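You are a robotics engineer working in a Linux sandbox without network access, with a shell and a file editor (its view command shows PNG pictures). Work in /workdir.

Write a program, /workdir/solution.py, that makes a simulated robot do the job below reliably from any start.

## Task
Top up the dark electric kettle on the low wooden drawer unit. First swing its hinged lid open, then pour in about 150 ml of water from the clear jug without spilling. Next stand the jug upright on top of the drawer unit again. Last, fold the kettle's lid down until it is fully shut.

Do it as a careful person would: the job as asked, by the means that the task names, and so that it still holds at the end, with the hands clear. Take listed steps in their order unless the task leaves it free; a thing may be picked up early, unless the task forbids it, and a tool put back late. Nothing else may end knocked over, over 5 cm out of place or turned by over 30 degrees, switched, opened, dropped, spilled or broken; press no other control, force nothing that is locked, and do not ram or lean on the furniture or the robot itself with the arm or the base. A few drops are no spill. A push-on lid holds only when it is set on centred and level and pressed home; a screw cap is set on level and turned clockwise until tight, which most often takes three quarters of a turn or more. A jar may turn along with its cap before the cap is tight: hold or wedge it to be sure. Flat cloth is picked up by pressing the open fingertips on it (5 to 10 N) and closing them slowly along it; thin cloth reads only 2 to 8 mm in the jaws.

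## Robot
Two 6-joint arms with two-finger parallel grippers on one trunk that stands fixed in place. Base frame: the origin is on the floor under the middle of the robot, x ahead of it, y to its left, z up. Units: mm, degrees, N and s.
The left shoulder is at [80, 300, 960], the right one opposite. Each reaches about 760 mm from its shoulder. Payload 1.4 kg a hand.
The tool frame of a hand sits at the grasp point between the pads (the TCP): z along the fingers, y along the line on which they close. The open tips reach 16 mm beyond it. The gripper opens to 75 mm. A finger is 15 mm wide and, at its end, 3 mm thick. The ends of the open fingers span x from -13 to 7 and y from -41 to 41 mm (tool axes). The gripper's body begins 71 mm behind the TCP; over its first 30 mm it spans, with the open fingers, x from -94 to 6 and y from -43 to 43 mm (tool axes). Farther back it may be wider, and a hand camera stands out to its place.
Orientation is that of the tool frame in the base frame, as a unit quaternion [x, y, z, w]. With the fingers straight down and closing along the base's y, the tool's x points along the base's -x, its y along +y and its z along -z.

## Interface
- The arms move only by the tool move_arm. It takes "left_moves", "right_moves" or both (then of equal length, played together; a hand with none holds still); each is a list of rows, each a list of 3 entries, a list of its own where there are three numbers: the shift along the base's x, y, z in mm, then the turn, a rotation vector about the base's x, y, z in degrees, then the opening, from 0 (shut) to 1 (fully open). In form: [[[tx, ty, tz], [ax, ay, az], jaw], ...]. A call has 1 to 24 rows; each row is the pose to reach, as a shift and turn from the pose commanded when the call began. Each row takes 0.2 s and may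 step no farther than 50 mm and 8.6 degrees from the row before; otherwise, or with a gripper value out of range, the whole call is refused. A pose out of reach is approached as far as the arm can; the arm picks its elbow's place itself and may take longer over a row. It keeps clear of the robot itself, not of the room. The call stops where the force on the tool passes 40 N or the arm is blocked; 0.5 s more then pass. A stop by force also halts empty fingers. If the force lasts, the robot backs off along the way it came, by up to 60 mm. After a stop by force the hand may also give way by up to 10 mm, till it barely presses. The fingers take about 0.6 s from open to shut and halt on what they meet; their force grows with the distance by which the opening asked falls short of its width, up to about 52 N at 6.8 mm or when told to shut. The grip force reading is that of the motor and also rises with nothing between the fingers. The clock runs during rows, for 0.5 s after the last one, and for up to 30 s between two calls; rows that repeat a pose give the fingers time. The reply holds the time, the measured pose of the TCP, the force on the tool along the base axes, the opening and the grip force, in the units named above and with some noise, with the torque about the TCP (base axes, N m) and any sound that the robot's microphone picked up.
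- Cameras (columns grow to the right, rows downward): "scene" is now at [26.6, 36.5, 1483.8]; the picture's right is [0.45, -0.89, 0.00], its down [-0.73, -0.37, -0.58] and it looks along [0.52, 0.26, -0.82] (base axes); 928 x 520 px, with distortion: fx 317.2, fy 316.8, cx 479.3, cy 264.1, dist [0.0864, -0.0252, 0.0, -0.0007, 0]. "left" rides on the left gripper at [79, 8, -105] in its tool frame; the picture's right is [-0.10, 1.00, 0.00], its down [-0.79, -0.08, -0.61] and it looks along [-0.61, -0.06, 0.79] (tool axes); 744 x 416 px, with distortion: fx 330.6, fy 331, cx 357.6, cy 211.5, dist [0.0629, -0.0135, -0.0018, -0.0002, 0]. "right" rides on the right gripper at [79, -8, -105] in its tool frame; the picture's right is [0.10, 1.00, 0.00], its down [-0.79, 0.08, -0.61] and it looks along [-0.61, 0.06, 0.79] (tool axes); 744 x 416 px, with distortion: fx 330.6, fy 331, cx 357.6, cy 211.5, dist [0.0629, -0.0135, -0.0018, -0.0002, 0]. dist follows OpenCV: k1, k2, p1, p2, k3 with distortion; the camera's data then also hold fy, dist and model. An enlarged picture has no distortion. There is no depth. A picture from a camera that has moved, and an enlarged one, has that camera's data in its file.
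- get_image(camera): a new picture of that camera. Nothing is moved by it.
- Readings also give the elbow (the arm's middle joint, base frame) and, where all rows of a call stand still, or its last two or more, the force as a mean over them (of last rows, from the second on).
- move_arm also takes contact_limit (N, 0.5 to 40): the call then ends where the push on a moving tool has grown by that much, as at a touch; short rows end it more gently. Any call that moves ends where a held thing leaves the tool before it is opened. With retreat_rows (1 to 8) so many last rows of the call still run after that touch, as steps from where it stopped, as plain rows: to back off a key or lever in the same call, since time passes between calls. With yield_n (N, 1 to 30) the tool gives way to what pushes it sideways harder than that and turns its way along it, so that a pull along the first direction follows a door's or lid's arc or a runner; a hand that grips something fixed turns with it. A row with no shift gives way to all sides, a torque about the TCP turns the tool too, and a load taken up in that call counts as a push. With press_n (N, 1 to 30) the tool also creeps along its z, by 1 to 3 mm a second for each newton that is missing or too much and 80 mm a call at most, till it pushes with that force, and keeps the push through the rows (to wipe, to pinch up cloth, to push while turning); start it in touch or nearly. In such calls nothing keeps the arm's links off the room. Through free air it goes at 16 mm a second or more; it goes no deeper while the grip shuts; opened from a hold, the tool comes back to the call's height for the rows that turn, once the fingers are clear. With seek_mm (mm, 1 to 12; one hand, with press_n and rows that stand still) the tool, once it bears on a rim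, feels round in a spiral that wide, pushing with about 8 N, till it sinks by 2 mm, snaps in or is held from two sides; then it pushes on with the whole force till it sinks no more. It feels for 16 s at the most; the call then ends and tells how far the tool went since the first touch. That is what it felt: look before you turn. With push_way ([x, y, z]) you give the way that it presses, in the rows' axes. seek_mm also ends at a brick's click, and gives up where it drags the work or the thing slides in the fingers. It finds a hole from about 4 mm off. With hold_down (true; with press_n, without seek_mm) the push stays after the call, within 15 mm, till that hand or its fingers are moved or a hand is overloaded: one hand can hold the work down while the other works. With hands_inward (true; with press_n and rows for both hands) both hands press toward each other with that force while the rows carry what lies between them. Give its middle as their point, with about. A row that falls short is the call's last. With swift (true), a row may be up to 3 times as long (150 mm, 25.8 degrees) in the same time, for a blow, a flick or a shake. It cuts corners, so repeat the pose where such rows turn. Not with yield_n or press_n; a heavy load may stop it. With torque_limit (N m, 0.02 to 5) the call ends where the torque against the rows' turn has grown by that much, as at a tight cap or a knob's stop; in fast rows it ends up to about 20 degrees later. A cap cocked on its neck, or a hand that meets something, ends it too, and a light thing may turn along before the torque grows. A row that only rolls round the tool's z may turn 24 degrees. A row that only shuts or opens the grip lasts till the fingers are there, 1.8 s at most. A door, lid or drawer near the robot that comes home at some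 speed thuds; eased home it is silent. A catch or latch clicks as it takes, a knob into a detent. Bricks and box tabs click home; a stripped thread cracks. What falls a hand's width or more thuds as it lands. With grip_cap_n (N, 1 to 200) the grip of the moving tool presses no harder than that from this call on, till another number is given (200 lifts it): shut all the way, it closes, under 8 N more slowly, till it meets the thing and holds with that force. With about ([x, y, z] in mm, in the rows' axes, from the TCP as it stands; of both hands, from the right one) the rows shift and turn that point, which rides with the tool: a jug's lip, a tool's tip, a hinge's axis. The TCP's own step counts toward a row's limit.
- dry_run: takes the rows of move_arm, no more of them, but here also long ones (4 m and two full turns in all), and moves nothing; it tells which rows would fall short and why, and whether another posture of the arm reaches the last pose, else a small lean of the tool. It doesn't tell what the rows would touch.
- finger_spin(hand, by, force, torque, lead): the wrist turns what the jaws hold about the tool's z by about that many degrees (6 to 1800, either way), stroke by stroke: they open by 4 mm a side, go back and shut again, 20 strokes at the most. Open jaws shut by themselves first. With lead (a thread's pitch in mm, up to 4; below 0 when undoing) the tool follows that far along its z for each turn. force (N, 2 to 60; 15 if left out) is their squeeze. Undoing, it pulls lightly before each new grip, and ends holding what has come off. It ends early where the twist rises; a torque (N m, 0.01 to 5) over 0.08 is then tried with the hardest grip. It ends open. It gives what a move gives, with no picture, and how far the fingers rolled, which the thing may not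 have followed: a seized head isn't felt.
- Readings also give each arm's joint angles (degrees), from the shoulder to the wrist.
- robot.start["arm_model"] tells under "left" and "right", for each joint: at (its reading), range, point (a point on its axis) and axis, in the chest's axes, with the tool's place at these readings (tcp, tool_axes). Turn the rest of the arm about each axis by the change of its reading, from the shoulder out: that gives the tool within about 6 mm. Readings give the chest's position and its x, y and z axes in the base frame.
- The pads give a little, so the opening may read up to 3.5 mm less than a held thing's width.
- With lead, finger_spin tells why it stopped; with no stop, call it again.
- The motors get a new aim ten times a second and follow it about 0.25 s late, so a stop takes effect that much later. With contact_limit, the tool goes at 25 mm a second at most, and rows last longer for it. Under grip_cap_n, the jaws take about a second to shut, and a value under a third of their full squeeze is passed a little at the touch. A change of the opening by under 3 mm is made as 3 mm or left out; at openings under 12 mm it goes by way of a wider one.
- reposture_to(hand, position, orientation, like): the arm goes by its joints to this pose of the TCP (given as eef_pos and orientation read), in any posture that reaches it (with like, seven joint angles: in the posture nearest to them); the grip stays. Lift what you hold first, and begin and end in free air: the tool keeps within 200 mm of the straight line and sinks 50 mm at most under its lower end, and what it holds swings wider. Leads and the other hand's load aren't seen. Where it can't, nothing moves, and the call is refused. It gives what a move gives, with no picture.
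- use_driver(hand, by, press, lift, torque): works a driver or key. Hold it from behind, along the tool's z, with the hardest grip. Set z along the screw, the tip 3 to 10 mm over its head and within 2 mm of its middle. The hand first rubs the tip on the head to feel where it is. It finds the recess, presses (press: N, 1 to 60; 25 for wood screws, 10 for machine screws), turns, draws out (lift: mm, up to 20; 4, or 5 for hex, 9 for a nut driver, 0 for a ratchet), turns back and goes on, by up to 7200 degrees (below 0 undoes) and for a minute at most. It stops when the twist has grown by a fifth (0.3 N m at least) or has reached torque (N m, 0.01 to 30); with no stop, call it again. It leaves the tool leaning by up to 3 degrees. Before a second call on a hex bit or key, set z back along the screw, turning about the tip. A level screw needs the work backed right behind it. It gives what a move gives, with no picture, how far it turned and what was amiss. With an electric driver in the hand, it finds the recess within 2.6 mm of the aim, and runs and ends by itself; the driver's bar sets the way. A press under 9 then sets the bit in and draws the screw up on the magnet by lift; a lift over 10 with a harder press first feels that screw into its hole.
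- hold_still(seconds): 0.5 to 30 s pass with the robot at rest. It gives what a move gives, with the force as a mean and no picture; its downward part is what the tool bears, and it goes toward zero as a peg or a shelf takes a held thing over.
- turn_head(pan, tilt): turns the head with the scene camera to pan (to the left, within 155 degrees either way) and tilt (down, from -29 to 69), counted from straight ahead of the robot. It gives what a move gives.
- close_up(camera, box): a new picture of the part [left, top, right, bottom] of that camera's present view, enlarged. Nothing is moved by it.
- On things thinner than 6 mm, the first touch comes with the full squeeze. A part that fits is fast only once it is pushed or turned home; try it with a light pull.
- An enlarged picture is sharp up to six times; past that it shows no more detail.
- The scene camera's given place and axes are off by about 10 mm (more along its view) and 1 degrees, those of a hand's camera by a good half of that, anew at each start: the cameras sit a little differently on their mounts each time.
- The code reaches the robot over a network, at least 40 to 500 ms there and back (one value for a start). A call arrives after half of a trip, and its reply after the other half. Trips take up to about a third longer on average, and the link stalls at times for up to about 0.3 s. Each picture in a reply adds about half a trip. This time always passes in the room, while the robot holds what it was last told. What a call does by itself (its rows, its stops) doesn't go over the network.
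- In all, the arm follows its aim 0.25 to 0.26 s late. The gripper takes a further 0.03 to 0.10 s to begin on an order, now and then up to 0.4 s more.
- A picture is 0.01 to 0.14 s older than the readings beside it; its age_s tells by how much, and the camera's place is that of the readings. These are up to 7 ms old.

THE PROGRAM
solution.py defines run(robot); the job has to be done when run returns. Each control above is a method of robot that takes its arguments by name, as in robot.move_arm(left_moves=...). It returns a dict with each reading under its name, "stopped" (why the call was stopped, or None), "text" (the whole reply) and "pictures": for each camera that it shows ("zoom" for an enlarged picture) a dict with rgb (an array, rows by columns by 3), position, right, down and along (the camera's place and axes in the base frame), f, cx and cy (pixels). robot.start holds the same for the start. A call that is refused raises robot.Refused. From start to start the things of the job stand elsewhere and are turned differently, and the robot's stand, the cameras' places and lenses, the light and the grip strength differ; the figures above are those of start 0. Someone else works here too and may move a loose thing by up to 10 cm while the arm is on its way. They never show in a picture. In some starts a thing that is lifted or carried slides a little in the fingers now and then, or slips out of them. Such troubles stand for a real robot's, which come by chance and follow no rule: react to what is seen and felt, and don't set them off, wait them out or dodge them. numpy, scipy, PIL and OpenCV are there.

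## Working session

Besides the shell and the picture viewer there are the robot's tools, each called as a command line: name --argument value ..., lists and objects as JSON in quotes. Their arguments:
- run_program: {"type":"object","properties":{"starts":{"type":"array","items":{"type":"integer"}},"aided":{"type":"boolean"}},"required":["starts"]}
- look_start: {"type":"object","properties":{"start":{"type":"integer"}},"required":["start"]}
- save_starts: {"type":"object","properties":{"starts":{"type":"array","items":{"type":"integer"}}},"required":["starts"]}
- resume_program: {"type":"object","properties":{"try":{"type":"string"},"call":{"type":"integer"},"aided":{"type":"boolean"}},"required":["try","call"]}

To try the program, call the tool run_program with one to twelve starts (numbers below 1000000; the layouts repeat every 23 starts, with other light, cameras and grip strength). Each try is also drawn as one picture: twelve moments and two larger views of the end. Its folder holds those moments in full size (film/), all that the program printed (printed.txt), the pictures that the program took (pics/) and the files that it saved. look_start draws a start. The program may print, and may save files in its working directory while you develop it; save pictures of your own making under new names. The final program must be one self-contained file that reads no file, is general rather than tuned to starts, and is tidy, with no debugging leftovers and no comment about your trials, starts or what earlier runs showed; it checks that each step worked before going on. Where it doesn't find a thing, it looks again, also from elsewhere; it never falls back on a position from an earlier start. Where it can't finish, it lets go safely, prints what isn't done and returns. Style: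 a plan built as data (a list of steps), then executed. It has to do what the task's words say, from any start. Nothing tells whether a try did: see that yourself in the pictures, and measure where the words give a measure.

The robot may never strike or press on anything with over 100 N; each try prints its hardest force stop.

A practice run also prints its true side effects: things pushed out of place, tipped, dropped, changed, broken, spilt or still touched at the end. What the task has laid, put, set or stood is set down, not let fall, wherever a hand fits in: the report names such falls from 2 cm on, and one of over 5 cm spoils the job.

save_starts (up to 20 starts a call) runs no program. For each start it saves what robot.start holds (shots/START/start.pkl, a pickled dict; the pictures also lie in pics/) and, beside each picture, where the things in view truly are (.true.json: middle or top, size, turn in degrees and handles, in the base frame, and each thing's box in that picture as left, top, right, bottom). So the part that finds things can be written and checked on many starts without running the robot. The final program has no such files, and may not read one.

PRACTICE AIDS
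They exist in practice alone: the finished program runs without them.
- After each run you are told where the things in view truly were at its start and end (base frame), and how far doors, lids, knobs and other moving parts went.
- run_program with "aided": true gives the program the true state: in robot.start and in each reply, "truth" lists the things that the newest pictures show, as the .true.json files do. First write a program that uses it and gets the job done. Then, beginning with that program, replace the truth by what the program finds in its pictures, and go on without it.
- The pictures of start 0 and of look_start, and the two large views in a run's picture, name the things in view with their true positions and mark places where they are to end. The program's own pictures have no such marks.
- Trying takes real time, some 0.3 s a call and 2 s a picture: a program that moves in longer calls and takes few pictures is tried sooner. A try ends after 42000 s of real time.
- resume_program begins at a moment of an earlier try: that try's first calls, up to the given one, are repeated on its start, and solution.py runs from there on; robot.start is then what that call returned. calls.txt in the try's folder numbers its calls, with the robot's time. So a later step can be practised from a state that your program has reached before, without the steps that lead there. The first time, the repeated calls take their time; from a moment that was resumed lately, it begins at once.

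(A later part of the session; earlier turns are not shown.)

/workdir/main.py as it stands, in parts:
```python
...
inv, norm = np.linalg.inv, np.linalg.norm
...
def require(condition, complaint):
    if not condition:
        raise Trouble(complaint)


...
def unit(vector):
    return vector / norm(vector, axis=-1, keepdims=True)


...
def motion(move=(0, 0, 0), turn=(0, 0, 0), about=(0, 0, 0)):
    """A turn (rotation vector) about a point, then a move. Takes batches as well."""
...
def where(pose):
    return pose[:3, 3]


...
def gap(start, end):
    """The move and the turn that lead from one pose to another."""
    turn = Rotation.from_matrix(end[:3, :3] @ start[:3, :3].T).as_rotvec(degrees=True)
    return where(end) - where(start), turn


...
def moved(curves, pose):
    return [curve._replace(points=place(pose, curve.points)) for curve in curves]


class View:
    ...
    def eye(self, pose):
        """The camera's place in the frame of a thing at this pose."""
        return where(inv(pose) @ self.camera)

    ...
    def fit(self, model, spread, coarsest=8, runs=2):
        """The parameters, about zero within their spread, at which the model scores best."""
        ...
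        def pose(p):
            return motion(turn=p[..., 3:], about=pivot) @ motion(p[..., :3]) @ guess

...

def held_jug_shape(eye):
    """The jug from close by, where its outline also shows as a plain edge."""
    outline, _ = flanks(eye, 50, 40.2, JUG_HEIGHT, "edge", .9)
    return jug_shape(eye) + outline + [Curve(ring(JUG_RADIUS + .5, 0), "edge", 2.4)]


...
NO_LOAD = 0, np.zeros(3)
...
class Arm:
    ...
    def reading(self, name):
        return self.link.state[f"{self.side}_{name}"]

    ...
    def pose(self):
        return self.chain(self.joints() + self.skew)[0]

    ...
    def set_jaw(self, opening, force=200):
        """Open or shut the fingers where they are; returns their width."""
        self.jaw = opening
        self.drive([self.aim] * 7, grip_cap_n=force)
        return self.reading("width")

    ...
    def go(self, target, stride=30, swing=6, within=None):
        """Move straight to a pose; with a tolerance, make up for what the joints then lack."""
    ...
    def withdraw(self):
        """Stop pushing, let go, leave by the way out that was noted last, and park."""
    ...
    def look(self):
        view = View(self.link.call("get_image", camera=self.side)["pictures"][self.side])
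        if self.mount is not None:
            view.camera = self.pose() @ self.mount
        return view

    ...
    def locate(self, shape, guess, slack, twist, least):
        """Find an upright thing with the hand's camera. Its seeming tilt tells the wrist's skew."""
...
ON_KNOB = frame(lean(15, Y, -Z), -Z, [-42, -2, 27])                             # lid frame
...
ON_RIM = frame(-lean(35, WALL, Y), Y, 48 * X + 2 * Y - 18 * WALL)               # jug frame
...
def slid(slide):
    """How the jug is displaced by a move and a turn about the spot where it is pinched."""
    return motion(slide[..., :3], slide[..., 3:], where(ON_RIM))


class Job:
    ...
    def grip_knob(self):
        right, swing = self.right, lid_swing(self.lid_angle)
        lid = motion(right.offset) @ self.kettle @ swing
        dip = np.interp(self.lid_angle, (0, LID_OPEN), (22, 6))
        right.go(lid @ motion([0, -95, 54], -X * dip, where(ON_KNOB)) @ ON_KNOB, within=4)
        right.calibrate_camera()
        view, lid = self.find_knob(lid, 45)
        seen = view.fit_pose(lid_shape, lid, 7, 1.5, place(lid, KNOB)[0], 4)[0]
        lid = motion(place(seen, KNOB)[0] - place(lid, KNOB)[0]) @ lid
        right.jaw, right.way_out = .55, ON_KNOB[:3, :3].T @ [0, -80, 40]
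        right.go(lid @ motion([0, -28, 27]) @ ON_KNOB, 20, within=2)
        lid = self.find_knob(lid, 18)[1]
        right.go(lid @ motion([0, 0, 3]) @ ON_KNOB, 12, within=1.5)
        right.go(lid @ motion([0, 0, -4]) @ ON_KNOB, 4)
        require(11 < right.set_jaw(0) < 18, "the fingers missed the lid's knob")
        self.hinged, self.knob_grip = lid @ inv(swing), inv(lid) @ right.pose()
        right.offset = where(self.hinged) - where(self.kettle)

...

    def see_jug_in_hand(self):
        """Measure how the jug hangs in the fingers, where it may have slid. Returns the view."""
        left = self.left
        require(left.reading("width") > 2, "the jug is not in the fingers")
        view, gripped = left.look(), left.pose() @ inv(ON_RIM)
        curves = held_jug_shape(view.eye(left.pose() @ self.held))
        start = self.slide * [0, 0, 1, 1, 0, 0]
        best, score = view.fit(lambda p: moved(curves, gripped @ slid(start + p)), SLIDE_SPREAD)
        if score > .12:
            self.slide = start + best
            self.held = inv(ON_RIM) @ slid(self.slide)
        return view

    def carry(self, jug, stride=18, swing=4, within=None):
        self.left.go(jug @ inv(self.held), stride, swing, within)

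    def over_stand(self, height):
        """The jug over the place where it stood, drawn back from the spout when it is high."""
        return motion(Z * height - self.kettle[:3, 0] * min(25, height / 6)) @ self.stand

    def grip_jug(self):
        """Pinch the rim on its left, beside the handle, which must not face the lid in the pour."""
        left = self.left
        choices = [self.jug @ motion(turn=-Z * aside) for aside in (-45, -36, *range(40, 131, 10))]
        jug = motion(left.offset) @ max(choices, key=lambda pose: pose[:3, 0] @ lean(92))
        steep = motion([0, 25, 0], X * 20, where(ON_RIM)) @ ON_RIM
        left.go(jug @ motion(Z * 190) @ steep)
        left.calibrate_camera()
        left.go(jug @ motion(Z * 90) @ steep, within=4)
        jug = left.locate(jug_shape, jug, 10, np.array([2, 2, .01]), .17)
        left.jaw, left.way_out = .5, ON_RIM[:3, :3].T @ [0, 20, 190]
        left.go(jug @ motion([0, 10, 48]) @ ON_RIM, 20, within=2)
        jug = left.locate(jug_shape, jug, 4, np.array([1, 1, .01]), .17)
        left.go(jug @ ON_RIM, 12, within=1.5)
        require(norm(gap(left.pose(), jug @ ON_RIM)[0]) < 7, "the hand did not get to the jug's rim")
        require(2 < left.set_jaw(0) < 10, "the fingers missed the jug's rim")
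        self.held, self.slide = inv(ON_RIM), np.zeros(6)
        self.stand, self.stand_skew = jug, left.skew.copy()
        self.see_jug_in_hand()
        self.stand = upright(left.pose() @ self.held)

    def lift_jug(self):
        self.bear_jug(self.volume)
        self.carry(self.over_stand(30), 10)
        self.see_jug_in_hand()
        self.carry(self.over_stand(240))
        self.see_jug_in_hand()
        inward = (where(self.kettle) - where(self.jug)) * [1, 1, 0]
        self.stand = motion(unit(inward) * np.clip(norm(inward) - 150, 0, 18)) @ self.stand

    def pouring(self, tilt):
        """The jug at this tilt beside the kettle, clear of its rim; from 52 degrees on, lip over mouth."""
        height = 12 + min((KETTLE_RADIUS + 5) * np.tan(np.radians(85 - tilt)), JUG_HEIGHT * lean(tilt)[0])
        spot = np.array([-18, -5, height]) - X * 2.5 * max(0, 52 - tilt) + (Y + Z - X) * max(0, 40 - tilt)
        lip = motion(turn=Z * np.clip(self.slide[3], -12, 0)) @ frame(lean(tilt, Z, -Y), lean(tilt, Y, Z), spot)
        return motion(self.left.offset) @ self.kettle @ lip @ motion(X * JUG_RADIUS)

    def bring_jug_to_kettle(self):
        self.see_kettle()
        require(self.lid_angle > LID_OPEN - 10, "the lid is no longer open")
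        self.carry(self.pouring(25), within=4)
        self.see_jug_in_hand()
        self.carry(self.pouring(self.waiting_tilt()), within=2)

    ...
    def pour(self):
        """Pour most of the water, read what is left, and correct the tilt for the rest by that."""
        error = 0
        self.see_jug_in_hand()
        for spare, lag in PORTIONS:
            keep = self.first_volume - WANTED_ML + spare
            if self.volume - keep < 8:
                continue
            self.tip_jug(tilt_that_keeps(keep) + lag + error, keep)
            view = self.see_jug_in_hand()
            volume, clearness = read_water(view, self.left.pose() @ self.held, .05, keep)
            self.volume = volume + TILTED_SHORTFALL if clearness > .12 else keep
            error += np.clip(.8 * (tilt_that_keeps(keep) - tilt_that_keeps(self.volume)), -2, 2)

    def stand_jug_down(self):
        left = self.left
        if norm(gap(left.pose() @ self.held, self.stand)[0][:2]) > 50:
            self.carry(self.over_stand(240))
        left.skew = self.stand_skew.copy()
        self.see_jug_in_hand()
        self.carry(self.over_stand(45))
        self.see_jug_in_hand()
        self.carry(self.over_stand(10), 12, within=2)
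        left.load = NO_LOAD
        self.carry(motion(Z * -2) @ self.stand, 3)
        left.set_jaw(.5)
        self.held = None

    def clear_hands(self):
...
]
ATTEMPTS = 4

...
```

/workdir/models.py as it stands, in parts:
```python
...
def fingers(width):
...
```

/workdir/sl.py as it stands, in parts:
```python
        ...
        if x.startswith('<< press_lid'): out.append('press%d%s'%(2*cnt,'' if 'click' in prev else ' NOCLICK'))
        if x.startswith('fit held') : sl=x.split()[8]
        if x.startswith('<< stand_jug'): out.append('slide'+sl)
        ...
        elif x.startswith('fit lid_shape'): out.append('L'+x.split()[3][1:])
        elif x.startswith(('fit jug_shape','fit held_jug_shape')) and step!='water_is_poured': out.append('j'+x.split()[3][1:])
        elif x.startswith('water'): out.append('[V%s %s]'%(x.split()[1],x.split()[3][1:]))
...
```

```bash
cd /workdir && sed -n '/>> water_is_poured/,/<< lift_jug/p' runs/026_start10/log.txt | sed 's/ K [^J]*J/ J/' | cut -c1-170 | head -40;  sed -n '/>> stand_jug_down/,/<< clear_hands/p' runs/026_start10/log.txt | sed 's/ K [^J]*J/ J/' | cut -c1-170 | head -24
```

```text
>> water_is_poured #47
   fit jug_shape sc 0.63 move -5.5 1.3 6.1 turn -0.5 0.3 0.0
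   water 244.1 sc 0.62 ()
<< water_is_poured False lid 81.5 V 244.1 offL -4.7 11.0 -2.5 offR -7.2 6.5 6.2 skew 2.9 -0.3 -2.6 |  lid 85.0 J 369.0 54.0 660.0 t0 y39.0
>> grip_jug #51
   #52 t78.7 l n12 P 332.4 79.1 897.4 F 0.9 0.1 0.2 w75.0 | lid 85.0 J 369.0 54.0 660.0 t0 y39.0
   #53 t80.3 l n5 P 332.1 77.0 799.1 F -0.1 0.5 2.1 w75.0 | lid 85.0 J 369.0 54.0 660.0 t0 y39.0
   look #54 left
   fit jug_shape sc 0.27 move -2.7 0.5 -2.2 turn -0.8 -0.5 -0.0
   #55 t82.6 l n6 P 345.8 77.1 758.2 F 0.9 -1.2 4.6 w38.1 | lid 85.0 J 369.0 54.0 660.0 t0 y39.0
   look #56 left
   fit jug_shape sc 0.20 move -0.9 0.9 1.0 turn 1.1 0.8 0.0
   #57 t84.9 l n6 P 352.0 75.0 712.7 F -1.5 1.7 3.8 w38.1 | lid 85.0 J 369.0 54.0 660.0 t0 y39.0
   #58 t85.8 l n2 P 348.8 77.6 710.7 F -0.5 0.2 1.2 w38.1 | lid 85.0 J 369.0 54.0 660.0 t0 y39.0
   #59 t88.2 l n7 P 348.4 78.3 710.4 F -0.2 0.4 2.4 w5.4 | lid 85.0 J 367.0 54.0 661.0 t2 y35.0
   look #60 left
   fit held_jug_shape sc 0.24 slide 0.6 -0.1 0.0 -1.0 1.6
<< grip_jug None lid 81.5 V 244.1 offL -4.7 11.0 -2.5 offR -7.2 6.5 6.2 skew 2.6 -0.2 -2.5 |  lid 85.0 J 367.0 54.0 661.0 t2 y35.0
>> lift_jug #60
   #61 t90.3 l n5 P 351.8 76.3 747.3 F 0.0 -0.2 -5.7 w4.2 | lid 85.0 J 370.0 55.0 677.0 t1 y40.0   est J 342.2 37.7 701.1 t2.0
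   look #62 left
   fit held_jug_shape sc 0.10 slide 0.6 -0.1 0.0 -1.0 1.6
   #63 t95.0 l n18 P 330.8 91.0 954.5 F 1.5 -1.7 -4.7 w4.2 | lid 85.0 J 347.0 68.0 884.0 t1 y40.0   est J 320.8 52.3 908.6 t1.6
   look #64 left
   fit held_jug_shape sc 0.12 slide 0.6 -0.1 0.0 -1.0 1.6
<< lift_jug None lid 81.5 V 244.1 offL -4.7 11.0 -2.5 offR -7.2 6.5 6.2 skew 2.6 -0.2 -2.5 |  lid 85.0 J 347.0 68.0 884.0 t1 y40.0
>> water_is_poured #99
   fit jug_shape sc 0.61 move -2.6 -0.5 7.5 turn -0.7 0.2 -0.0
   water 90.5 sc 0.53 ()
<< water_is_poured True lid 82.5 V 90.5 offL -4.7 11.0 -2.5 offR -7.2 6.5 6.2 skew 2.6 -0.2 -2.5 |  lid 85.0 J 366.0 85.0 660.0 t0 y56.0
>> lid_is_shut #103
   fit round_parts sc 0.43 move 21.9 0.3 -20.2 turn -1.0 1.2 -0.0
   fit shape sc 0.33 move 0.9 0.4 -1.1 turn -0.7 0.5 -1.0
   fit shape sc 0.33 move -0.1 -0.0 0.4 turn -0.1 -0.0 -1.5
   fit round_parts sc 0.54 move 9.5 -0.1 1.9 turn -1.3 0.7 0.0
   fit shape sc 0.43 move 0.2 -0.1 -0.8 turn 0.0 -0.1 -1.4
   fit shape sc 0.44 move -0.1 0.1 0.4 turn -0.0 0.0 -1.0
<< lid_is_shut False lid 81.3 V 90.5 offL -4.7 11.0 -2.5 offR -7.2 6.5 6.2 skew 2.6 -0.2 -2.5 |  lid 85.0 J 366.0 85.0 660.0 t0 y56.0
>> grip_knob #106
   #107 t175.2 r n22 P 558.2 -178.5 956.8 F 0.5 -0.5 0.7 w75.0 | lid 85.0 J 366.0 85.0 660.0 t0 y56.0
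>> stand_jug_down #85
   #86 t139.8 l n21 P 348.1 86.5 950.5 F 2.2 -2.5 -0.6 w3.9 | lid 85.0 J 361.0 64.0 880.0 t5 y41.0   est J 336.3 48.2 907.2 t0.4
   look #87 left
   fit held_jug_shape sc 0.13 slide 0.7 0.3 3.3 -0.4 3.4
   #88 t144.3 l n17 P 360.1 76.8 751.6 F 1.1 -0.3 0.7 w3.9 | lid 85.0 J 378.0 57.0 682.0 t3 y41.0   est J 348.9 39.2 708.4 t0.3
   look #89 left
   fit held_jug_shape sc 0.16 slide 0.8 0.2 8.7 3.2 0.4
   #90 t146.5 l n5 P 377.2 64.6 728.9 F -2.6 1.5 12.3 w4.2 | lid 85.0 J 397.0 40.0 660.0 t0 y40.0   est J 367.6 25.3 691.1 t3.6
   #91 t147.5 l n2 P 376.5 63.8 727.8 F -5.2 2.7 17.5 w4.2 | lid 85.0 J 397.0 40.0 660.0 t0 y40.0   est J 366.8 24.5 690.0 t3.5
   #92 t148.5 l n2 P 376.3 64.3 727.7 F -4.4 2.0 16.0 w4.2 | lid 85.0 J 397.0 40.0 660.0 t0 y40.0   est J 366.7 24.8 690.1 t3.9
   #93 t149.4 l n2 P 376.3 64.4 727.7 F -3.3 2.0 16.3 w4.2 | lid 85.0 J 397.0 40.0 660.0 t0 y40.0   est J 366.8 24.9 690.1 t3.9
   #94 t150.4 l n2 P 376.3 64.5 727.7 F -3.1 1.8 15.4 w4.2 | lid 85.0 J 397.0 40.0 660.0 t0 y40.0   est J 366.8 25.0 690.1 t3.9
   #95 t154.0 l n15 P 384.5 58.9 726.2 F -8.8 2.7 25.7 w4.2 | lid 85.0 J 407.0 35.0 660.0 t0 y39.0   est J 375.8 19.2 688.5 t5.4
   #96 t156.2 l n7 P 346.6 90.0 680.8 F -1.1 0.2 1.6 w37.2 | lid 85.0 J 388.0 62.0 670.0 t25 y44.0   est J 331.7 54.8 640.6 t5.8
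<< stand_jug_down None lid 82.5 V 94.1 offL -4.7 11.0 -2.5 offR -7.2 6.5 6.2 skew 2.6 -0.2 -2.5 |  lid 85.0 J 388.0 62.0 670.0 t25 y44.0
>> clear_hands #96
   #97 t158.0 l n6 P 339.0 96.2 674.6 F -0.7 -0.5 4.6 w37.2 | lid 85.0 J 379.0 71.0 671.0 t34 y45.0
   #98 t161.6 l n15 P 308.7 98.7 844.2 F 0.4 1.1 -2.2 w37.2 | lid 85.0 J 366.0 85.0 660.0 t0 y56.0
   #99 t164.4 l n11 P 348.8 299.9 932.4 F -2.3 -0.5 -0.3 w75.0 | lid 85.0 J 366.0 85.0 660.0 t0 y56.0
<< clear_hands None lid 82.5 V 94.1 offL -4.7 11.0 -2.5 offR -7.2 6.5 6.2 skew 2.6 -0.2 -2.5 |  lid 85.0 J 366.0 85.0 660.0 t0 y56.0
```

```bash
cd /workdir && python - <<'E'
s=open('main.py').read()
def rep(a,b):
    global s
    assert s.count(a)==1,(s.count(a),a)
    s=s.replace(a,b)
rep('''        right.go(lid @ motion([0, -28, 27]) @ ON_KNOB, 20, within=2)''',
'''        right.go(lid @ motion([0, -28, 42], -X * 6, where(ON_KNOB)) @ ON_KNOB, 20, within=2)''')
a=s.index("    def see_jug_in_hand");b=s.index("    def carry(")
s=s[:a]+'''    def see_jug_in_hand(self):
        """Measure how the jug hangs in the fingers. Returns the view if the jug shows in it."""
        left = self.left
        require(left.reading("width") > 2, "the jug is not in the fingers")
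        view, gripped = left.look(), left.pose() @ inv(ON_RIM)
        curves = near_jug_shape(view.eye(left.pose() @ self.held))
        slides = np.array(list(product([0], [0], range(-32, 9, 2), range(-20, 21, 2), [1.5], [0])))
        start = slides[view.score(moved(curves, gripped @ slid(slides)), 2).argmax()]
        best, score = view.fit(lambda p: moved(curves, gripped @ slid(start + p)), np.r_[[1.3] * 5, .01], 4)
        if score < .15:
            return None
        self.slide = start + best
        self.held = inv(ON_RIM) @ slid(self.slide)
        return view

    def check_grip(self):
        view = self.see_jug_in_hand()
        require(view is not None, "the jug does not show in the hand")
        require(self.slide[2] > -9 and abs(self.slide[3]) < 13, "the jug has slid in the fingers")
        return view

'''+s[b:]
s=s.replace("def held_jug_shape","def near_jug_shape")
rep('''        self.carry(self.over_stand(30), 10)
        self.see_jug_in_hand()
        self.carry(self.over_stand(240))
        self.see_jug_in_hand()
        inward = (where(self.kettle) - where(self.jug)) * [1, 1, 0]
        self.stand = motion(unit(inward) * np.clip(norm(inward) - 150, 0, 18)) @ self.stand
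''','''        low, high = self.over_stand(30), self.over_stand(240)
        inward = (where(self.kettle) - where(self.jug)) * [1, 1, 0]
        self.stand = motion(unit(inward) * np.clip(norm(inward) - 155, 0, 18)) @ self.stand
        self.carry(low, 10)
        self.check_grip()
        self.carry(high)
        self.check_grip()
''')
rep('''        self.carry(self.pouring(25), within=4)
        self.see_jug_in_hand()''','''        self.carry(self.pouring(25), within=4)
        self.check_grip()''')
rep('''        error = 0
        self.see_jug_in_hand()''','''        error = 0
        self.check_grip()''')
rep('''            view = self.see_jug_in_hand()
            volume, clearness''','''            view = self.check_grip()
            volume, clearness''')
rep('clearness > .12','clearness > .14')
rep('''        self.carry(self.over_stand(45))
        self.see_jug_in_hand()
        self.carry(self.over_stand(10), 12, within=2)
        left.load = NO_LOAD
        self.carry(motion(Z * -2) @ self.stand, 3)
        left.set_jaw(.5)
        self.held = None
''','''        self.carry(self.over_stand(40), within=3)
        self.see_jug_in_hand()
        for height in range(8, -23, -6):
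            target = motion(Z * height) @ self.stand
            self.carry(target, 6)
            if gap(target, left.pose() @ self.held)[0][2] > 8:
                break
        self.held = None
        left.withdraw()
''')
rep('''jug = left.locate(jug_shape, jug, 10, np.array([2, 2, .01]), .17)''','''jug = left.locate(near_jug_shape, jug, 10, np.array([2, 2, .01]), .17)''')
rep('''jug = left.locate(jug_shape, jug, 4, np.array([1, 1, .01]), .17)''','''jug = left.locate(near_jug_shape, jug, 4, np.array([1, 1, .01]), .17)''')
rep("ATTEMPTS = 4","ATTEMPTS = 6")
open('main.py','w').write(s)
x=open('sl.py').read()
x=x.replace("('fit jug_shape','fit held_jug_shape')","('fit jug_shape','fit held_jug_shape','fit near_jug_shape')").replace("sl=x.split()[8]","sl='z'+x.split()[7]+'r'+x.split()[8]")
open('sl.py','w').write(x)
E
cat main.py dev.py > solution.py; python -c "import solution"
```

```text
(no output)
```

run_program --starts '[8,10,11,12]' --aided true

```text
start 8: the program ran to its end; ended at 286 s after 196 calls; force stops 0; side effects: none; picture: runs/027_start8/film.png
truly, at the start (base frame, mm): kettle lid middle [533.0, -17.0, 830.0], turned to -0.0 degrees (shut 0.0, open 85.0); water jug middle [413.0, 112.0, 660.0], turned -139.0 degrees; electric kettle middle [551.0, -32.0, 719.0], turned -40.0 degrees; pedestal top top [607.0, 49.0, 600.0], turned -45.0 degrees; tissue pack middle [590.0, 187.0, 761.0], turned -137.0 degrees; tissue pack middle [590.0, 187.0, 726.0], turned -133.0 degrees; tissue pack middle [590.0, 187.0, 691.0], turned -137.0 degrees; cup lid middle [700.0, -403.0, 894.0], turned -135.0 degrees; tissue pack middle [590.0, 187.0, 656.0], turned -133.0 degrees; clear tub middle [598.0, 202.0, 670.0], turned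 -135.0 degrees; takeaway cup middle [700.0, -403.0, 805.0], turned -135.0 degrees; tissue pack middle [590.0, 187.0, 621.0], turned -137.0 degrees; small card box middle [757.0, -304.0, 767.0], turned -105.0 degrees; pedestal key middle [550.0, -234.0, 538.0], turned -135.0 degrees; kettle switch middle [617.0, -88.0, 639.0], turned to 0.0 degrees (shut 0.0, open 14.0); pedestal lock middle [565.0, -222.0, 538.0], turned to 90.0 degrees (shut 0.0, open 90.0)
truly, at the end (base frame, mm): kettle lid middle [534.0, -16.0, 830.0], turned to -0.0 degrees (shut 0.0, open 85.0); water jug middle [443.0, 86.0, 660.0], turned -116.0 degrees; electric kettle middle [552.0, -30.0, 719.0], turned -36.0 degrees; tissue pack middle [590.0, 187.0, 761.0], turned -137.0 degrees; tissue pack middle [590.0, 187.0, 726.0], turned -133.0 degrees; cup lid middle [700.0, -403.0, 894.0], turned -135.0 degrees; tissue pack middle [590.0, 187.0, 691.0], turned -137.0 degrees; takeaway cup middle [700.0, -403.0, 805.0], turned -135.0 degrees; tissue pack middle [590.0, 187.0, 656.0], turned -133.0 degrees; clear tub middle [598.0, 202.0, 670.0], turned -135.0 degrees; tissue pack middle [590.0, 187.0, 621.0], turned -137.0 degrees; small card box middle [757.0, -304.0, 767.0], turned -105.0 degrees
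truly, parts that move: kettle lid turns from 0 (shut) to 85 (open) degrees: -0 at the start, -0 to 85 on the way, -0 at the end; kettle switch turns from 0 (shut) to 14 (open) degrees: 0 at the start, 0 to 0 on the way, 0 at the end; pedestal lock turns from 0 (shut) to 90 (open) degrees: 90 at the start, 90 to 90 on the way, 90 at the end; pedestal top drawer slides from 0 (shut) to 330 (open) mm: 0 at the start, 0 to 0 on the way, 0 at the end; desk lamp head turns from 0 (shut) to 60 (open) degrees: 48 at the start, 48 to 48 on the way, 48 at the end; desk lamp power button slides from 0 (shut) to 2 (open) mm: -0 at the start, -0 to -0 on the way, -0 at the end; pedestal middle drawer slides from 0 (shut) to 330 (open) mm: 0 at the start, 0 to 0 on the way, 0 at the end
Setback: the jug has slid in the fingers.
Setback: the jug has slid in the fingers.
Done: about 142 ml poured, the jug stands, the lid is shut.

start 10: the program ran to its end; ended at 211 s after 132 calls; force stops 0; side effects: none; picture: runs/027_start10/film.png
truly, at the start (base frame, mm): kettle lid middle [533.0, -17.0, 830.0], turned to -0.0 degrees (shut 0.0, open 85.0); water jug middle [369.0, 54.0, 660.0], turned 39.0 degrees; electric kettle middle [551.0, -32.0, 719.0], turned -40.0 degrees; pedestal top top [607.0, 49.0, 600.0], turned -45.0 degrees; tissue pack middle [590.0, 187.0, 761.0], turned -137.0 degrees; tissue pack middle [590.0, 187.0, 726.0], turned -133.0 degrees; tissue pack middle [590.0, 187.0, 691.0], turned -137.0 degrees; cup lid middle [700.0, -403.0, 894.0], turned -135.0 degrees; tissue pack middle [590.0, 187.0, 656.0], turned -133.0 degrees; clear tub middle [598.0, 202.0, 670.0], turned -135.0 degrees; takeaway cup middle [700.0, -403.0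, 805.0], turned -135.0 degrees; tissue pack middle [590.0, 187.0, 621.0], turned -137.0 degrees; small card box middle [757.0, -304.0, 767.0], turned -105.0 degrees; pedestal key middle [550.0, -234.0, 538.0], turned -135.0 degrees; kettle switch middle [617.0, -88.0, 639.0], turned to 0.0 degrees (shut 0.0, open 14.0); pedestal lock middle [565.0, -222.0, 538.0], turned to 90.0 degrees (shut 0.0, open 90.0)
truly, at the end (base frame, mm): kettle lid middle [534.0, -16.0, 830.0], turned to -0.0 degrees (shut 0.0, open 85.0); water jug middle [384.0, 47.0, 660.0], turned 38.0 degrees; electric kettle middle [552.0, -31.0, 719.0], turned -37.0 degrees; tissue pack middle [590.0, 187.0, 761.0], turned -137.0 degrees; tissue pack middle [590.0, 187.0, 726.0], turned -133.0 degrees; tissue pack middle [590.0, 187.0, 691.0], turned -137.0 degrees; cup lid middle [700.0, -403.0, 894.0], turned -135.0 degrees; tissue pack middle [590.0, 187.0, 656.0], turned -133.0 degrees; clear tub middle [598.0, 202.0, 670.0], turned -135.0 degrees; takeaway cup middle [700.0, -403.0, 805.0], turned -135.0 degrees; tissue pack middle [590.0, 187.0, 621.0], turned -137.0 degrees; small card box middle [757.0, -304.0, 767.0], turned -105.0 degrees
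truly, parts that move: kettle lid turns from 0 (shut) to 85 (open) degrees: -0 at the start, -0 to 85 on the way, -0 at the end; kettle switch turns from 0 (shut) to 14 (open) degrees: 0 at the start, 0 to 0 on the way, 0 at the end; pedestal lock turns from 0 (shut) to 90 (open) degrees: 90 at the start, 90 to 90 on the way, 90 at the end; pedestal top drawer slides from 0 (shut) to 330 (open) mm: 0 at the start, 0 to 0 on the way, 0 at the end; desk lamp head turns from 0 (shut) to 60 (open) degrees: 48 at the start, 48 to 48 on the way, 48 at the end; desk lamp power button slides from 0 (shut) to 2 (open) mm: -0 at the start, -0 to -0 on the way, -0 at the end; pedestal middle drawer slides from 0 (shut) to 330 (open) mm: 0 at the start, 0 to 0 on the way, 0 at the end
Done: about 152 ml poured, the jug stands, the lid is shut.

start 11: the program ran to its end; ended at 213 s after 138 calls; force stops 0; side effects: none; picture: runs/027_start11/film.png
truly, at the start (base frame, mm): kettle lid middle [533.0, -17.0, 830.0], turned to -0.0 degrees (shut 0.0, open 85.0); water jug middle [390.0, 94.0, 660.0], turned 46.0 degrees; electric kettle middle [551.0, -32.0, 719.0], turned -40.0 degrees; pedestal top top [607.0, 49.0, 600.0], turned -45.0 degrees; tissue pack middle [590.0, 187.0, 761.0], turned -137.0 degrees; tissue pack middle [590.0, 187.0, 726.0], turned -133.0 degrees; tissue pack middle [590.0, 187.0, 691.0], turned -137.0 degrees; cup lid middle [700.0, -403.0, 894.0], turned -135.0 degrees; tissue pack middle [590.0, 187.0, 656.0], turned -133.0 degrees; clear tub middle [598.0, 202.0, 670.0], turned -135.0 degrees; takeaway cup middle [700.0, -403.0, 805.0], turned -135.0 degrees; tissue pack middle [590.0, 187.0, 621.0], turned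 -137.0 degrees; small card box middle [757.0, -304.0, 767.0], turned -105.0 degrees; pedestal key middle [550.0, -234.0, 538.0], turned -135.0 degrees; pedestal lock middle [565.0, -222.0, 538.0], turned to 90.0 degrees (shut 0.0, open 90.0); kettle switch middle [617.0, -88.0, 639.0], turned to 0.0 degrees (shut 0.0, open 14.0)
truly, at the end (base frame, mm): kettle lid middle [534.0, -16.0, 830.0], turned to -0.0 degrees (shut 0.0, open 85.0); water jug middle [406.0, 83.0, 660.0], turned 44.0 degrees; electric kettle middle [551.0, -31.0, 719.0], turned -37.0 degrees; tissue pack middle [590.0, 187.0, 761.0], turned -137.0 degrees; tissue pack middle [590.0, 187.0, 726.0], turned -133.0 degrees; cup lid middle [700.0, -403.0, 894.0], turned -135.0 degrees; tissue pack middle [590.0, 187.0, 691.0], turned -137.0 degrees; takeaway cup middle [700.0, -403.0, 805.0], turned -135.0 degrees; tissue pack middle [590.0, 187.0, 656.0], turned -133.0 degrees; clear tub middle [598.0, 202.0, 670.0], turned -135.0 degrees; tissue pack middle [590.0, 187.0, 621.0], turned -137.0 degrees; small card box middle [757.0, -304.0, 767.0], turned -105.0 degrees
truly, parts that move: kettle lid turns from 0 (shut) to 85 (open) degrees: -0 at the start, -0 to 85 on the way, -0 at the end; pedestal lock turns from 0 (shut) to 90 (open) degrees: 90 at the start, 90 to 90 on the way, 90 at the end; kettle switch turns from 0 (shut) to 14 (open) degrees: 0 at the start, 0 to 0 on the way, 0 at the end; pedestal top drawer slides from 0 (shut) to 330 (open) mm: 0 at the start, 0 to 0 on the way, 0 at the end; desk lamp head turns from 0 (shut) to 60 (open) degrees: 48 at the start, 48 to 48 on the way, 48 at the end; desk lamp power button slides from 0 (shut) to 2 (open) mm: -0 at the start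, -0 to -0 on the way, -0 at the end; pedestal middle drawer slides from 0 (shut) to 330 (open) mm: 0 at the start, 0 to 0 on the way, 0 at the end
Done: about 154 ml poured, the jug stands, the lid is shut.

start 12: the program ran to its end; ended at 274 s after 137 calls; force stops 0; side effects: none; picture: runs/027_start12/film.png
truly, at the start (base frame, mm): kettle lid middle [533.0, -17.0, 830.0], turned to -0.0 degrees (shut 0.0, open 85.0); water jug middle [422.0, 113.0, 660.0], turned 47.0 degrees; electric kettle middle [551.0, -32.0, 719.0], turned -40.0 degrees; pedestal top top [607.0, 49.0, 600.0], turned -45.0 degrees; tissue pack middle [590.0, 187.0, 761.0], turned -137.0 degrees; tissue pack middle [590.0, 187.0, 726.0], turned -133.0 degrees; tissue pack middle [590.0, 187.0, 691.0], turned -137.0 degrees; tissue pack middle [590.0, 187.0, 656.0], turned -133.0 degrees; cup lid middle [700.0, -403.0, 894.0], turned -135.0 degrees; clear tub middle [598.0, 202.0, 670.0], turned -135.0 degrees; takeaway cup middle [700.0, -403.0, 805.0], turned -135.0 degrees; tissue pack middle [590.0, 187.0, 621.0], turned -137.0 degrees; small card box middle [757.0, -304.0, 767.0], turned -105.0 degrees; pedestal key middle [550.0, -234.0, 538.0], turned -135.0 degrees; pedestal lock middle [565.0, -222.0, 538.0], turned to 90.0 degrees (shut 0.0, open 90.0); kettle switch middle [617.0, -88.0, 639.0], turned to 0.0 degrees (shut 0.0, open 14.0)
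truly, at the end (base frame, mm): kettle lid middle [534.0, -16.0, 830.0], turned to -0.0 degrees (shut 0.0, open 85.0); water jug middle [439.0, 95.0, 660.0], turned 47.0 degrees; electric kettle middle [551.0, -32.0, 719.0], turned -40.0 degrees; tissue pack middle [590.0, 187.0, 761.0], turned -137.0 degrees; tissue pack middle [590.0, 187.0, 726.0], turned -133.0 degrees; tissue pack middle [590.0, 187.0, 691.0], turned -137.0 degrees; cup lid middle [700.0, -403.0, 894.0], turned -135.0 degrees; tissue pack middle [590.0, 187.0, 656.0], turned -133.0 degrees; clear tub middle [598.0, 202.0, 670.0], turned -135.0 degrees; takeaway cup middle [700.0, -403.0, 805.0], turned -135.0 degrees; tissue pack middle [590.0, 187.0, 621.0], turned -137.0 degrees; small card box middle [757.0, -304.0, 767.0], turned -105.0 degrees
truly, parts that move: kettle lid turns from 0 (shut) to 85 (open) degrees: -0 at the start, -0 to 85 on the way, -0 at the end; pedestal lock turns from 0 (shut) to 90 (open) degrees: 90 at the start, 90 to 90 on the way, 90 at the end; kettle switch turns from 0 (shut) to 14 (open) degrees: 0 at the start, 0 to 0 on the way, 0 at the end; pedestal top drawer slides from 0 (shut) to 330 (open) mm: 0 at the start, 0 to 0 on the way, 0 at the end; desk lamp head turns from 0 (shut) to 60 (open) degrees: 48 at the start, 48 to 48 on the way, 48 at the end; desk lamp power button slides from 0 (shut) to 2 (open) mm: -0 at the start, -0 to -0 on the way, -0 at the end; pedestal middle drawer slides from 0 (shut) to 330 (open) mm: 0 at the start, 0 to 0 on the way, 0 at the end
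Done: about 162 ml poured, the jug stands, the lid is shut.
```

```bash
cd /workdir && python sl.py 027; for s in 8; do sed -n '/>> grip_jug/,/<< pour/p' runs/027_start$s/log.txt | grep -v "look #\|fit shape\|round_parts" | sed 's/ lid [0-9.]* K [^J]*J/ J/; s/offL.*|//' | cut -c1-150 | head -64; done
```

```text
8: (lid -0.5/-0.0) K.40 K.43 k.60 L.57 k.60 pop5 (lid 84.4/83.2) [V249.4 .09] [V255.1 .40] j.33 j.33 j.32 j.34 
      !![lift_jug] the jug has slid in the fingers
      j.35 j.36 [V240.1 .09] [V253.7 .35] j.35 j.32 j.32 j.33 
      !![lift_jug] the jug has slid in the fingers
      j.32 j.32 [V243.4 .09] [V254.6 .40] j.34 j.33 j.30 j.29 j.22 j.29 j.28 <tilt 66.7/68> j.28 [V121.5 .35] <tilt 68.1/68> j.25 [V107.9 .31] j.20 j.28 slidez-1.4r-2.4 [V248.9 .08] [V475.4 .07] [V113.2 .38] (lid 84.0/83.2) k.66 L.58 k.58 press16 (lid -0.3/-0.0)
10: (lid 0.3/-0.0) K.43 K.37 k.52 L.45 k.48 pop7 (lid 84.3/85.0) [V244.6 .64] j.33 j.25 j.24 j.23 j.21 j.23 j.27 <tilt 67.7/67> j.27 [V134.0 .20] <tilt 71.0/70> j.27 [V95.7 .18] j.21 j.22 slidez1.3r-3.6 [V92.3 .55] (lid 79.9/85.0) k.59 L.54 k.59 press18 (lid 0.3/-0.0)
11: (lid -0.5/-0.0) K.38 K.35 k.59 L.59 k.66 pop12 (lid 82.3/84.8) [V209.3 .51] j.36 j.24 j.23 j.23 j.19 j.25 j.25 <tilt 71.5/71> j.24 [V89.7 .15] <tilt 74.7/75> j.22 [V52.9 .17] j.18 j.22 slidez0.8r-0.0 [V237.8 .10] [V55.3 .48] (lid 82.8/84.9) k.67 L.60 k.62 press18 (lid 0.1/-0.0)
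12: (lid 0.2/-0.0) K.41 K.40 k.60 L.59 k.58 pop8 (lid 82.2/84.8) [V243.9 .43] j.34 j.26 j.30 j.31 j.23 j.24 j.28 <tilt 67.3/67> j.28 [V128.3 .29] <tilt 70.2/70> j.29 [V100.4 .25] <tilt 71.6/71> j.30 [V80.5 .22] j.23 j.29 slidez1.5r0.7 [V81.4 .39] (lid 80.5/84.8) k.61 L.57 k.53 press14 (lid 0.2/-0.0)
>> grip_jug #50
   #51 t75.6 l n8 P 401.9 170.7 895.9 F -2.4 1.3 0.6 w74.8 | J 413.0 112.0 660.0 t0 y-139.0
   #52 t77.4 l n6 P 404.4 172.4 796.9 F 0.2 -0.7 1.9 w74.8 | J 413.0 112.0 660.0 t0 y-139.0
   fit near_jug_shape sc 0.33 move 0.8 2.3 -11.1 turn -0.9 -1.4 0.0
   #54 t79.8 l n5 P 419.1 177.0 740.5 F 0.3 0.8 1.7 w37.7 | J 413.0 112.0 660.0 t0 y-139.0
   fit near_jug_shape sc 0.33 move 0.7 -5.9 2.1 turn 1.6 0.8 -0.0
   #56 t82.3 l n6 P 431.7 170.8 696.2 F -2.4 1.6 1.4 w37.7 | J 413.0 112.0 660.0 t0 y-139.0
   #57 t83.2 l n2 P 428.0 171.2 693.2 F 1.0 0.8 2.2 w37.7 | J 413.0 112.0 660.0 t0 y-139.0
   #58 t84.2 l n2 P 427.6 170.7 693.5 F 2.5 -0.3 -3.2 w37.7 | J 413.0 112.0 660.0 t0 y-139.0
   #59 t85.2 l n2 P 428.6 171.3 694.2 F 0.0 -0.1 -2.9 w37.7 | J 413.0 112.0 660.0 t0 y-139.0
   #60 t87.3 l n7 P 428.9 172.7 694.1 F -0.8 1.0 0.3 w5.5 | J 412.0 113.0 661.0 t2 y-140.0
   fit held_jug_shape sc 0.32 slide -1.4 -0.3 1.8 -0.2 2.1
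<< grip_jug None lid 84.4 V 255.1   J 412.0 113.0 661.0 t2 y-140.0
>> lift_jug #61
   #62 t89.3 l n5 P 428.8 173.9 728.2 F 2.2 -0.9 -6.8 w3.2 | J 414.0 112.0 674.0 t2 y-130.0   est J 440.2 132.6 691.1 t0.9
   fit held_jug_shape sc 0.34 slide -2.8 -1.9 -16.6 3.0 0.2
!! the jug has slid in the fingers
>> clear_hands #63
   fit held_jug_shape sc 0.35 slide -2.8 -1.8 -16.6 2.9 0.2
   #65 t91.2 l n3 P 438.3 161.3 758.8 F 2.6 -0.7 -5.7 w3.0 | J 430.0 97.0 705.0 t4 y-130.0   est J 453.1 118.3 704.1 t1.4
   #66 t92.2 l n2 P 432.9 164.1 755.3 F -0.6 -0.1 -0.7 w3.0 | J 424.0 101.0 701.0 t3 y-130.0   est J 446.4 121.8 699.8 t0.2
   fit held_jug_shape sc 0.36 slide -3.5 -3.2 -18.5 0.5 0.2
   #68 t95.0 l n9 P 437.4 160.5 724.1 F -2.7 0.8 -0.6 w3.0 | J 425.0 95.0 670.0 t0 y-130.0   est J 452.0 117.1 666.6 t0.5
   #69 t95.9 l n2 P 439.6 159.3 719.1 F -4.0 2.1 0.6 w3.0 | J 428.0 95.0 666.0 t1 y-130.0   est J 454.4 116.1 661.5 t0.7
   #70 t97.1 l n3 P 438.2 158.9 714.3 F -0.7 1.7 1.3 w3.0 | J 427.0 95.0 660.0 t1 y-130.0   est J 453.0 115.6 656.8 t0.6
   #71 t98.3 l n3 P 439.4 160.4 713.8 F -4.3 3.0 7.8 w3.0 | J 427.0 95.0 661.0 t1 y-130.0   est J 454.1 117.3 656.2 t0.5
   #72 t100.0 l n6 P 438.8 161.1 713.9 F -0.3 -0.7 1.0 w3.0 | J 427.0 95.0 661.0 t1 y-130.0
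   #73 t102.2 l n7 P 438.6 160.9 713.8 F -0.4 -0.8 0.3 w38.0 | J 428.0 95.0 660.0 t0 y-130.0
   #74 t105.8 l n15 P 412.0 162.5 900.1 F -0.9 1.3 -2.4 w38.0 | J 428.0 95.0 660.0 t0 y-130.0
   #75 t108.2 l n9 P 346.9 292.5 944.7 F -6.5 -0.4 -2.5 w75.0 | J 428.0 95.0 660.0 t0 y-130.0
<< clear_hands None lid 84.4 V 255.1   J 428.0 95.0 660.0 t0 y-130.0
>> water_is_poured #75
   fit jug_shape sc 0.15 move -1.3 -0.3 3.7 turn -0.0 -1.4 0.0
   water 240.1 sc 0.09 ()
   fit jug_shape sc 0.39 move -7.9 -0.1 13.2 turn 0.7 -0.9 0.0
   water 253.7 sc 0.35 ()
<< water_is_poured False lid 84.4 V 253.7   J 428.0 95.0 660.0 t0 y-130.0
>> grip_jug #80
   #81 t113.1 l n9 P 407.0 155.9 893.4 F -1.9 1.2 -0.4 w75.0 | J 428.0 95.0 660.0 t0 y-130.0
   #82 t114.7 l n5 P 408.5 157.2 793.6 F -0.5 -1.0 2.4 w75.0 | J 428.0 95.0 660.0 t0 y-130.0
   fit near_jug_shape sc 0.35 move -4.8 0.5 -6.7 turn 0.4 1.1 -0.0
   #84 t117.0 l n5 P 420.1 160.8 740.2 F 0.8 -0.1 1.7 w38.0 | J 428.0 95.0 660.0 t0 y-130.0
   #85 t118.0 l n2 P 422.2 159.9 741.3 F 1.2 0.2 -1.4 w38.0 | J 428.0 95.0 660.0 t0 y-130.0
   #86 t119.0 l n2 P 422.2 158.9 742.9 F 0.4 0.3 -2.3 w38.0 | J 428.0 95.0 660.0 t0 y-130.0
   fit near_jug_shape sc 0.32 move 2.4 -5.4 0.7 turn 0.2 -1.2 -0.0
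   #88 t121.7 l n7 P 435.9 153.8 697.7 F -1.7 2.7 2.7 w38.0 | J 428.0 95.0 660.0 t0 y-130.0
   #89 t122.7 l n2 P 437.0 154.7 695.3 F -1.8 1.6 3.4 w38.0 | J 428.0 95.0 660.0 t0 y-130.0
   #90 t123.7 l n2 P 434.7 154.9 694.8 F 1.0 -0.8 -2.3 w38.0 | J 428.0 95.0 660.0 t0 y-130.0
   #91 t126.0 l n7 P 433.7 156.3 694.4 F 1.3 0.2 -0.3 w5.5 | J 426.0 94.0 661.0 t1 y-132.0
   fit held_jug_shape sc 0.32 slide -0.8 -0.4 1.8 -0.5 2.2
<< grip_jug None lid 84.4 V 253.7   J 426.0 94.0 661.0 t1 y-132.0
>> lift_jug #92
   #93 t128.0 l n5 P 429.7 158.1 727.8 F 2.9 -0.9 -6.8 w3.0 | J 426.0 96.0 672.0 t2 y-121.0   est J 447.4 116.0 690.9 t0.5
   fit held_jug_shape sc 0.33 slide -2.8 -2.4 -17.6 0.3 0.0
!! the jug has slid in the fingers
>> clear_hands #94
   fit held_jug_shape sc 0.32 slide -2.7 -2.2 -17.7 0.5 0.1
   #96 t129.9 l n3 P 433.0 154.6 758.9 F 3.4 -2.8 -6.9 w3.0 | J 430.0 88.0 705.0 t1 y-122.0   est J 453.5 110.5 703.2 t1.1
   #97 t130.9 l n2 P 430.3 156.5 757.4 F 0.3 0.8 -1.1 w3.0 | J 429.0 92.0 703.0 t1 y-121.0   est J 450.8 113.4 700.8 t0.2
   fit held_jug_shape sc 0.32 slide -3.3 -2.9 -17.4 0.1 -0.2
   #99 t133.7 l n9 P 435.5 153.0 723.0 F -2.8 0.6 -0.6 w3.0 | J 432.0 87.0 669.0 t0 y-121.0   est J 456.5 109.1 666.8 t0.2
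   #100 t134.7 l n2 P 434.8 153.8 716.0 F -3.6 1.2 -0.7 w3.0 | J 432.0 88.0 662.0 t0 y-121.0   est J 456.0 110.3 659.5 t0.2
   #101 t135.7 l n2 P 437.0 152.7 713.5 F -3.5 1.5 0.7 w3.0 | J 434.0 87.0 660.0 t0 y-121.0   est J 457.9 108.7 657.3 t0.3
   #102 t136.8 l n3 P 437.5 151.1 713.2 F -3.1 1.4 7.1 w3.0 | J 435.0 86.0 660.0 t0 y-121.0   est J 458.6 107.0 657.2 t0.5
```

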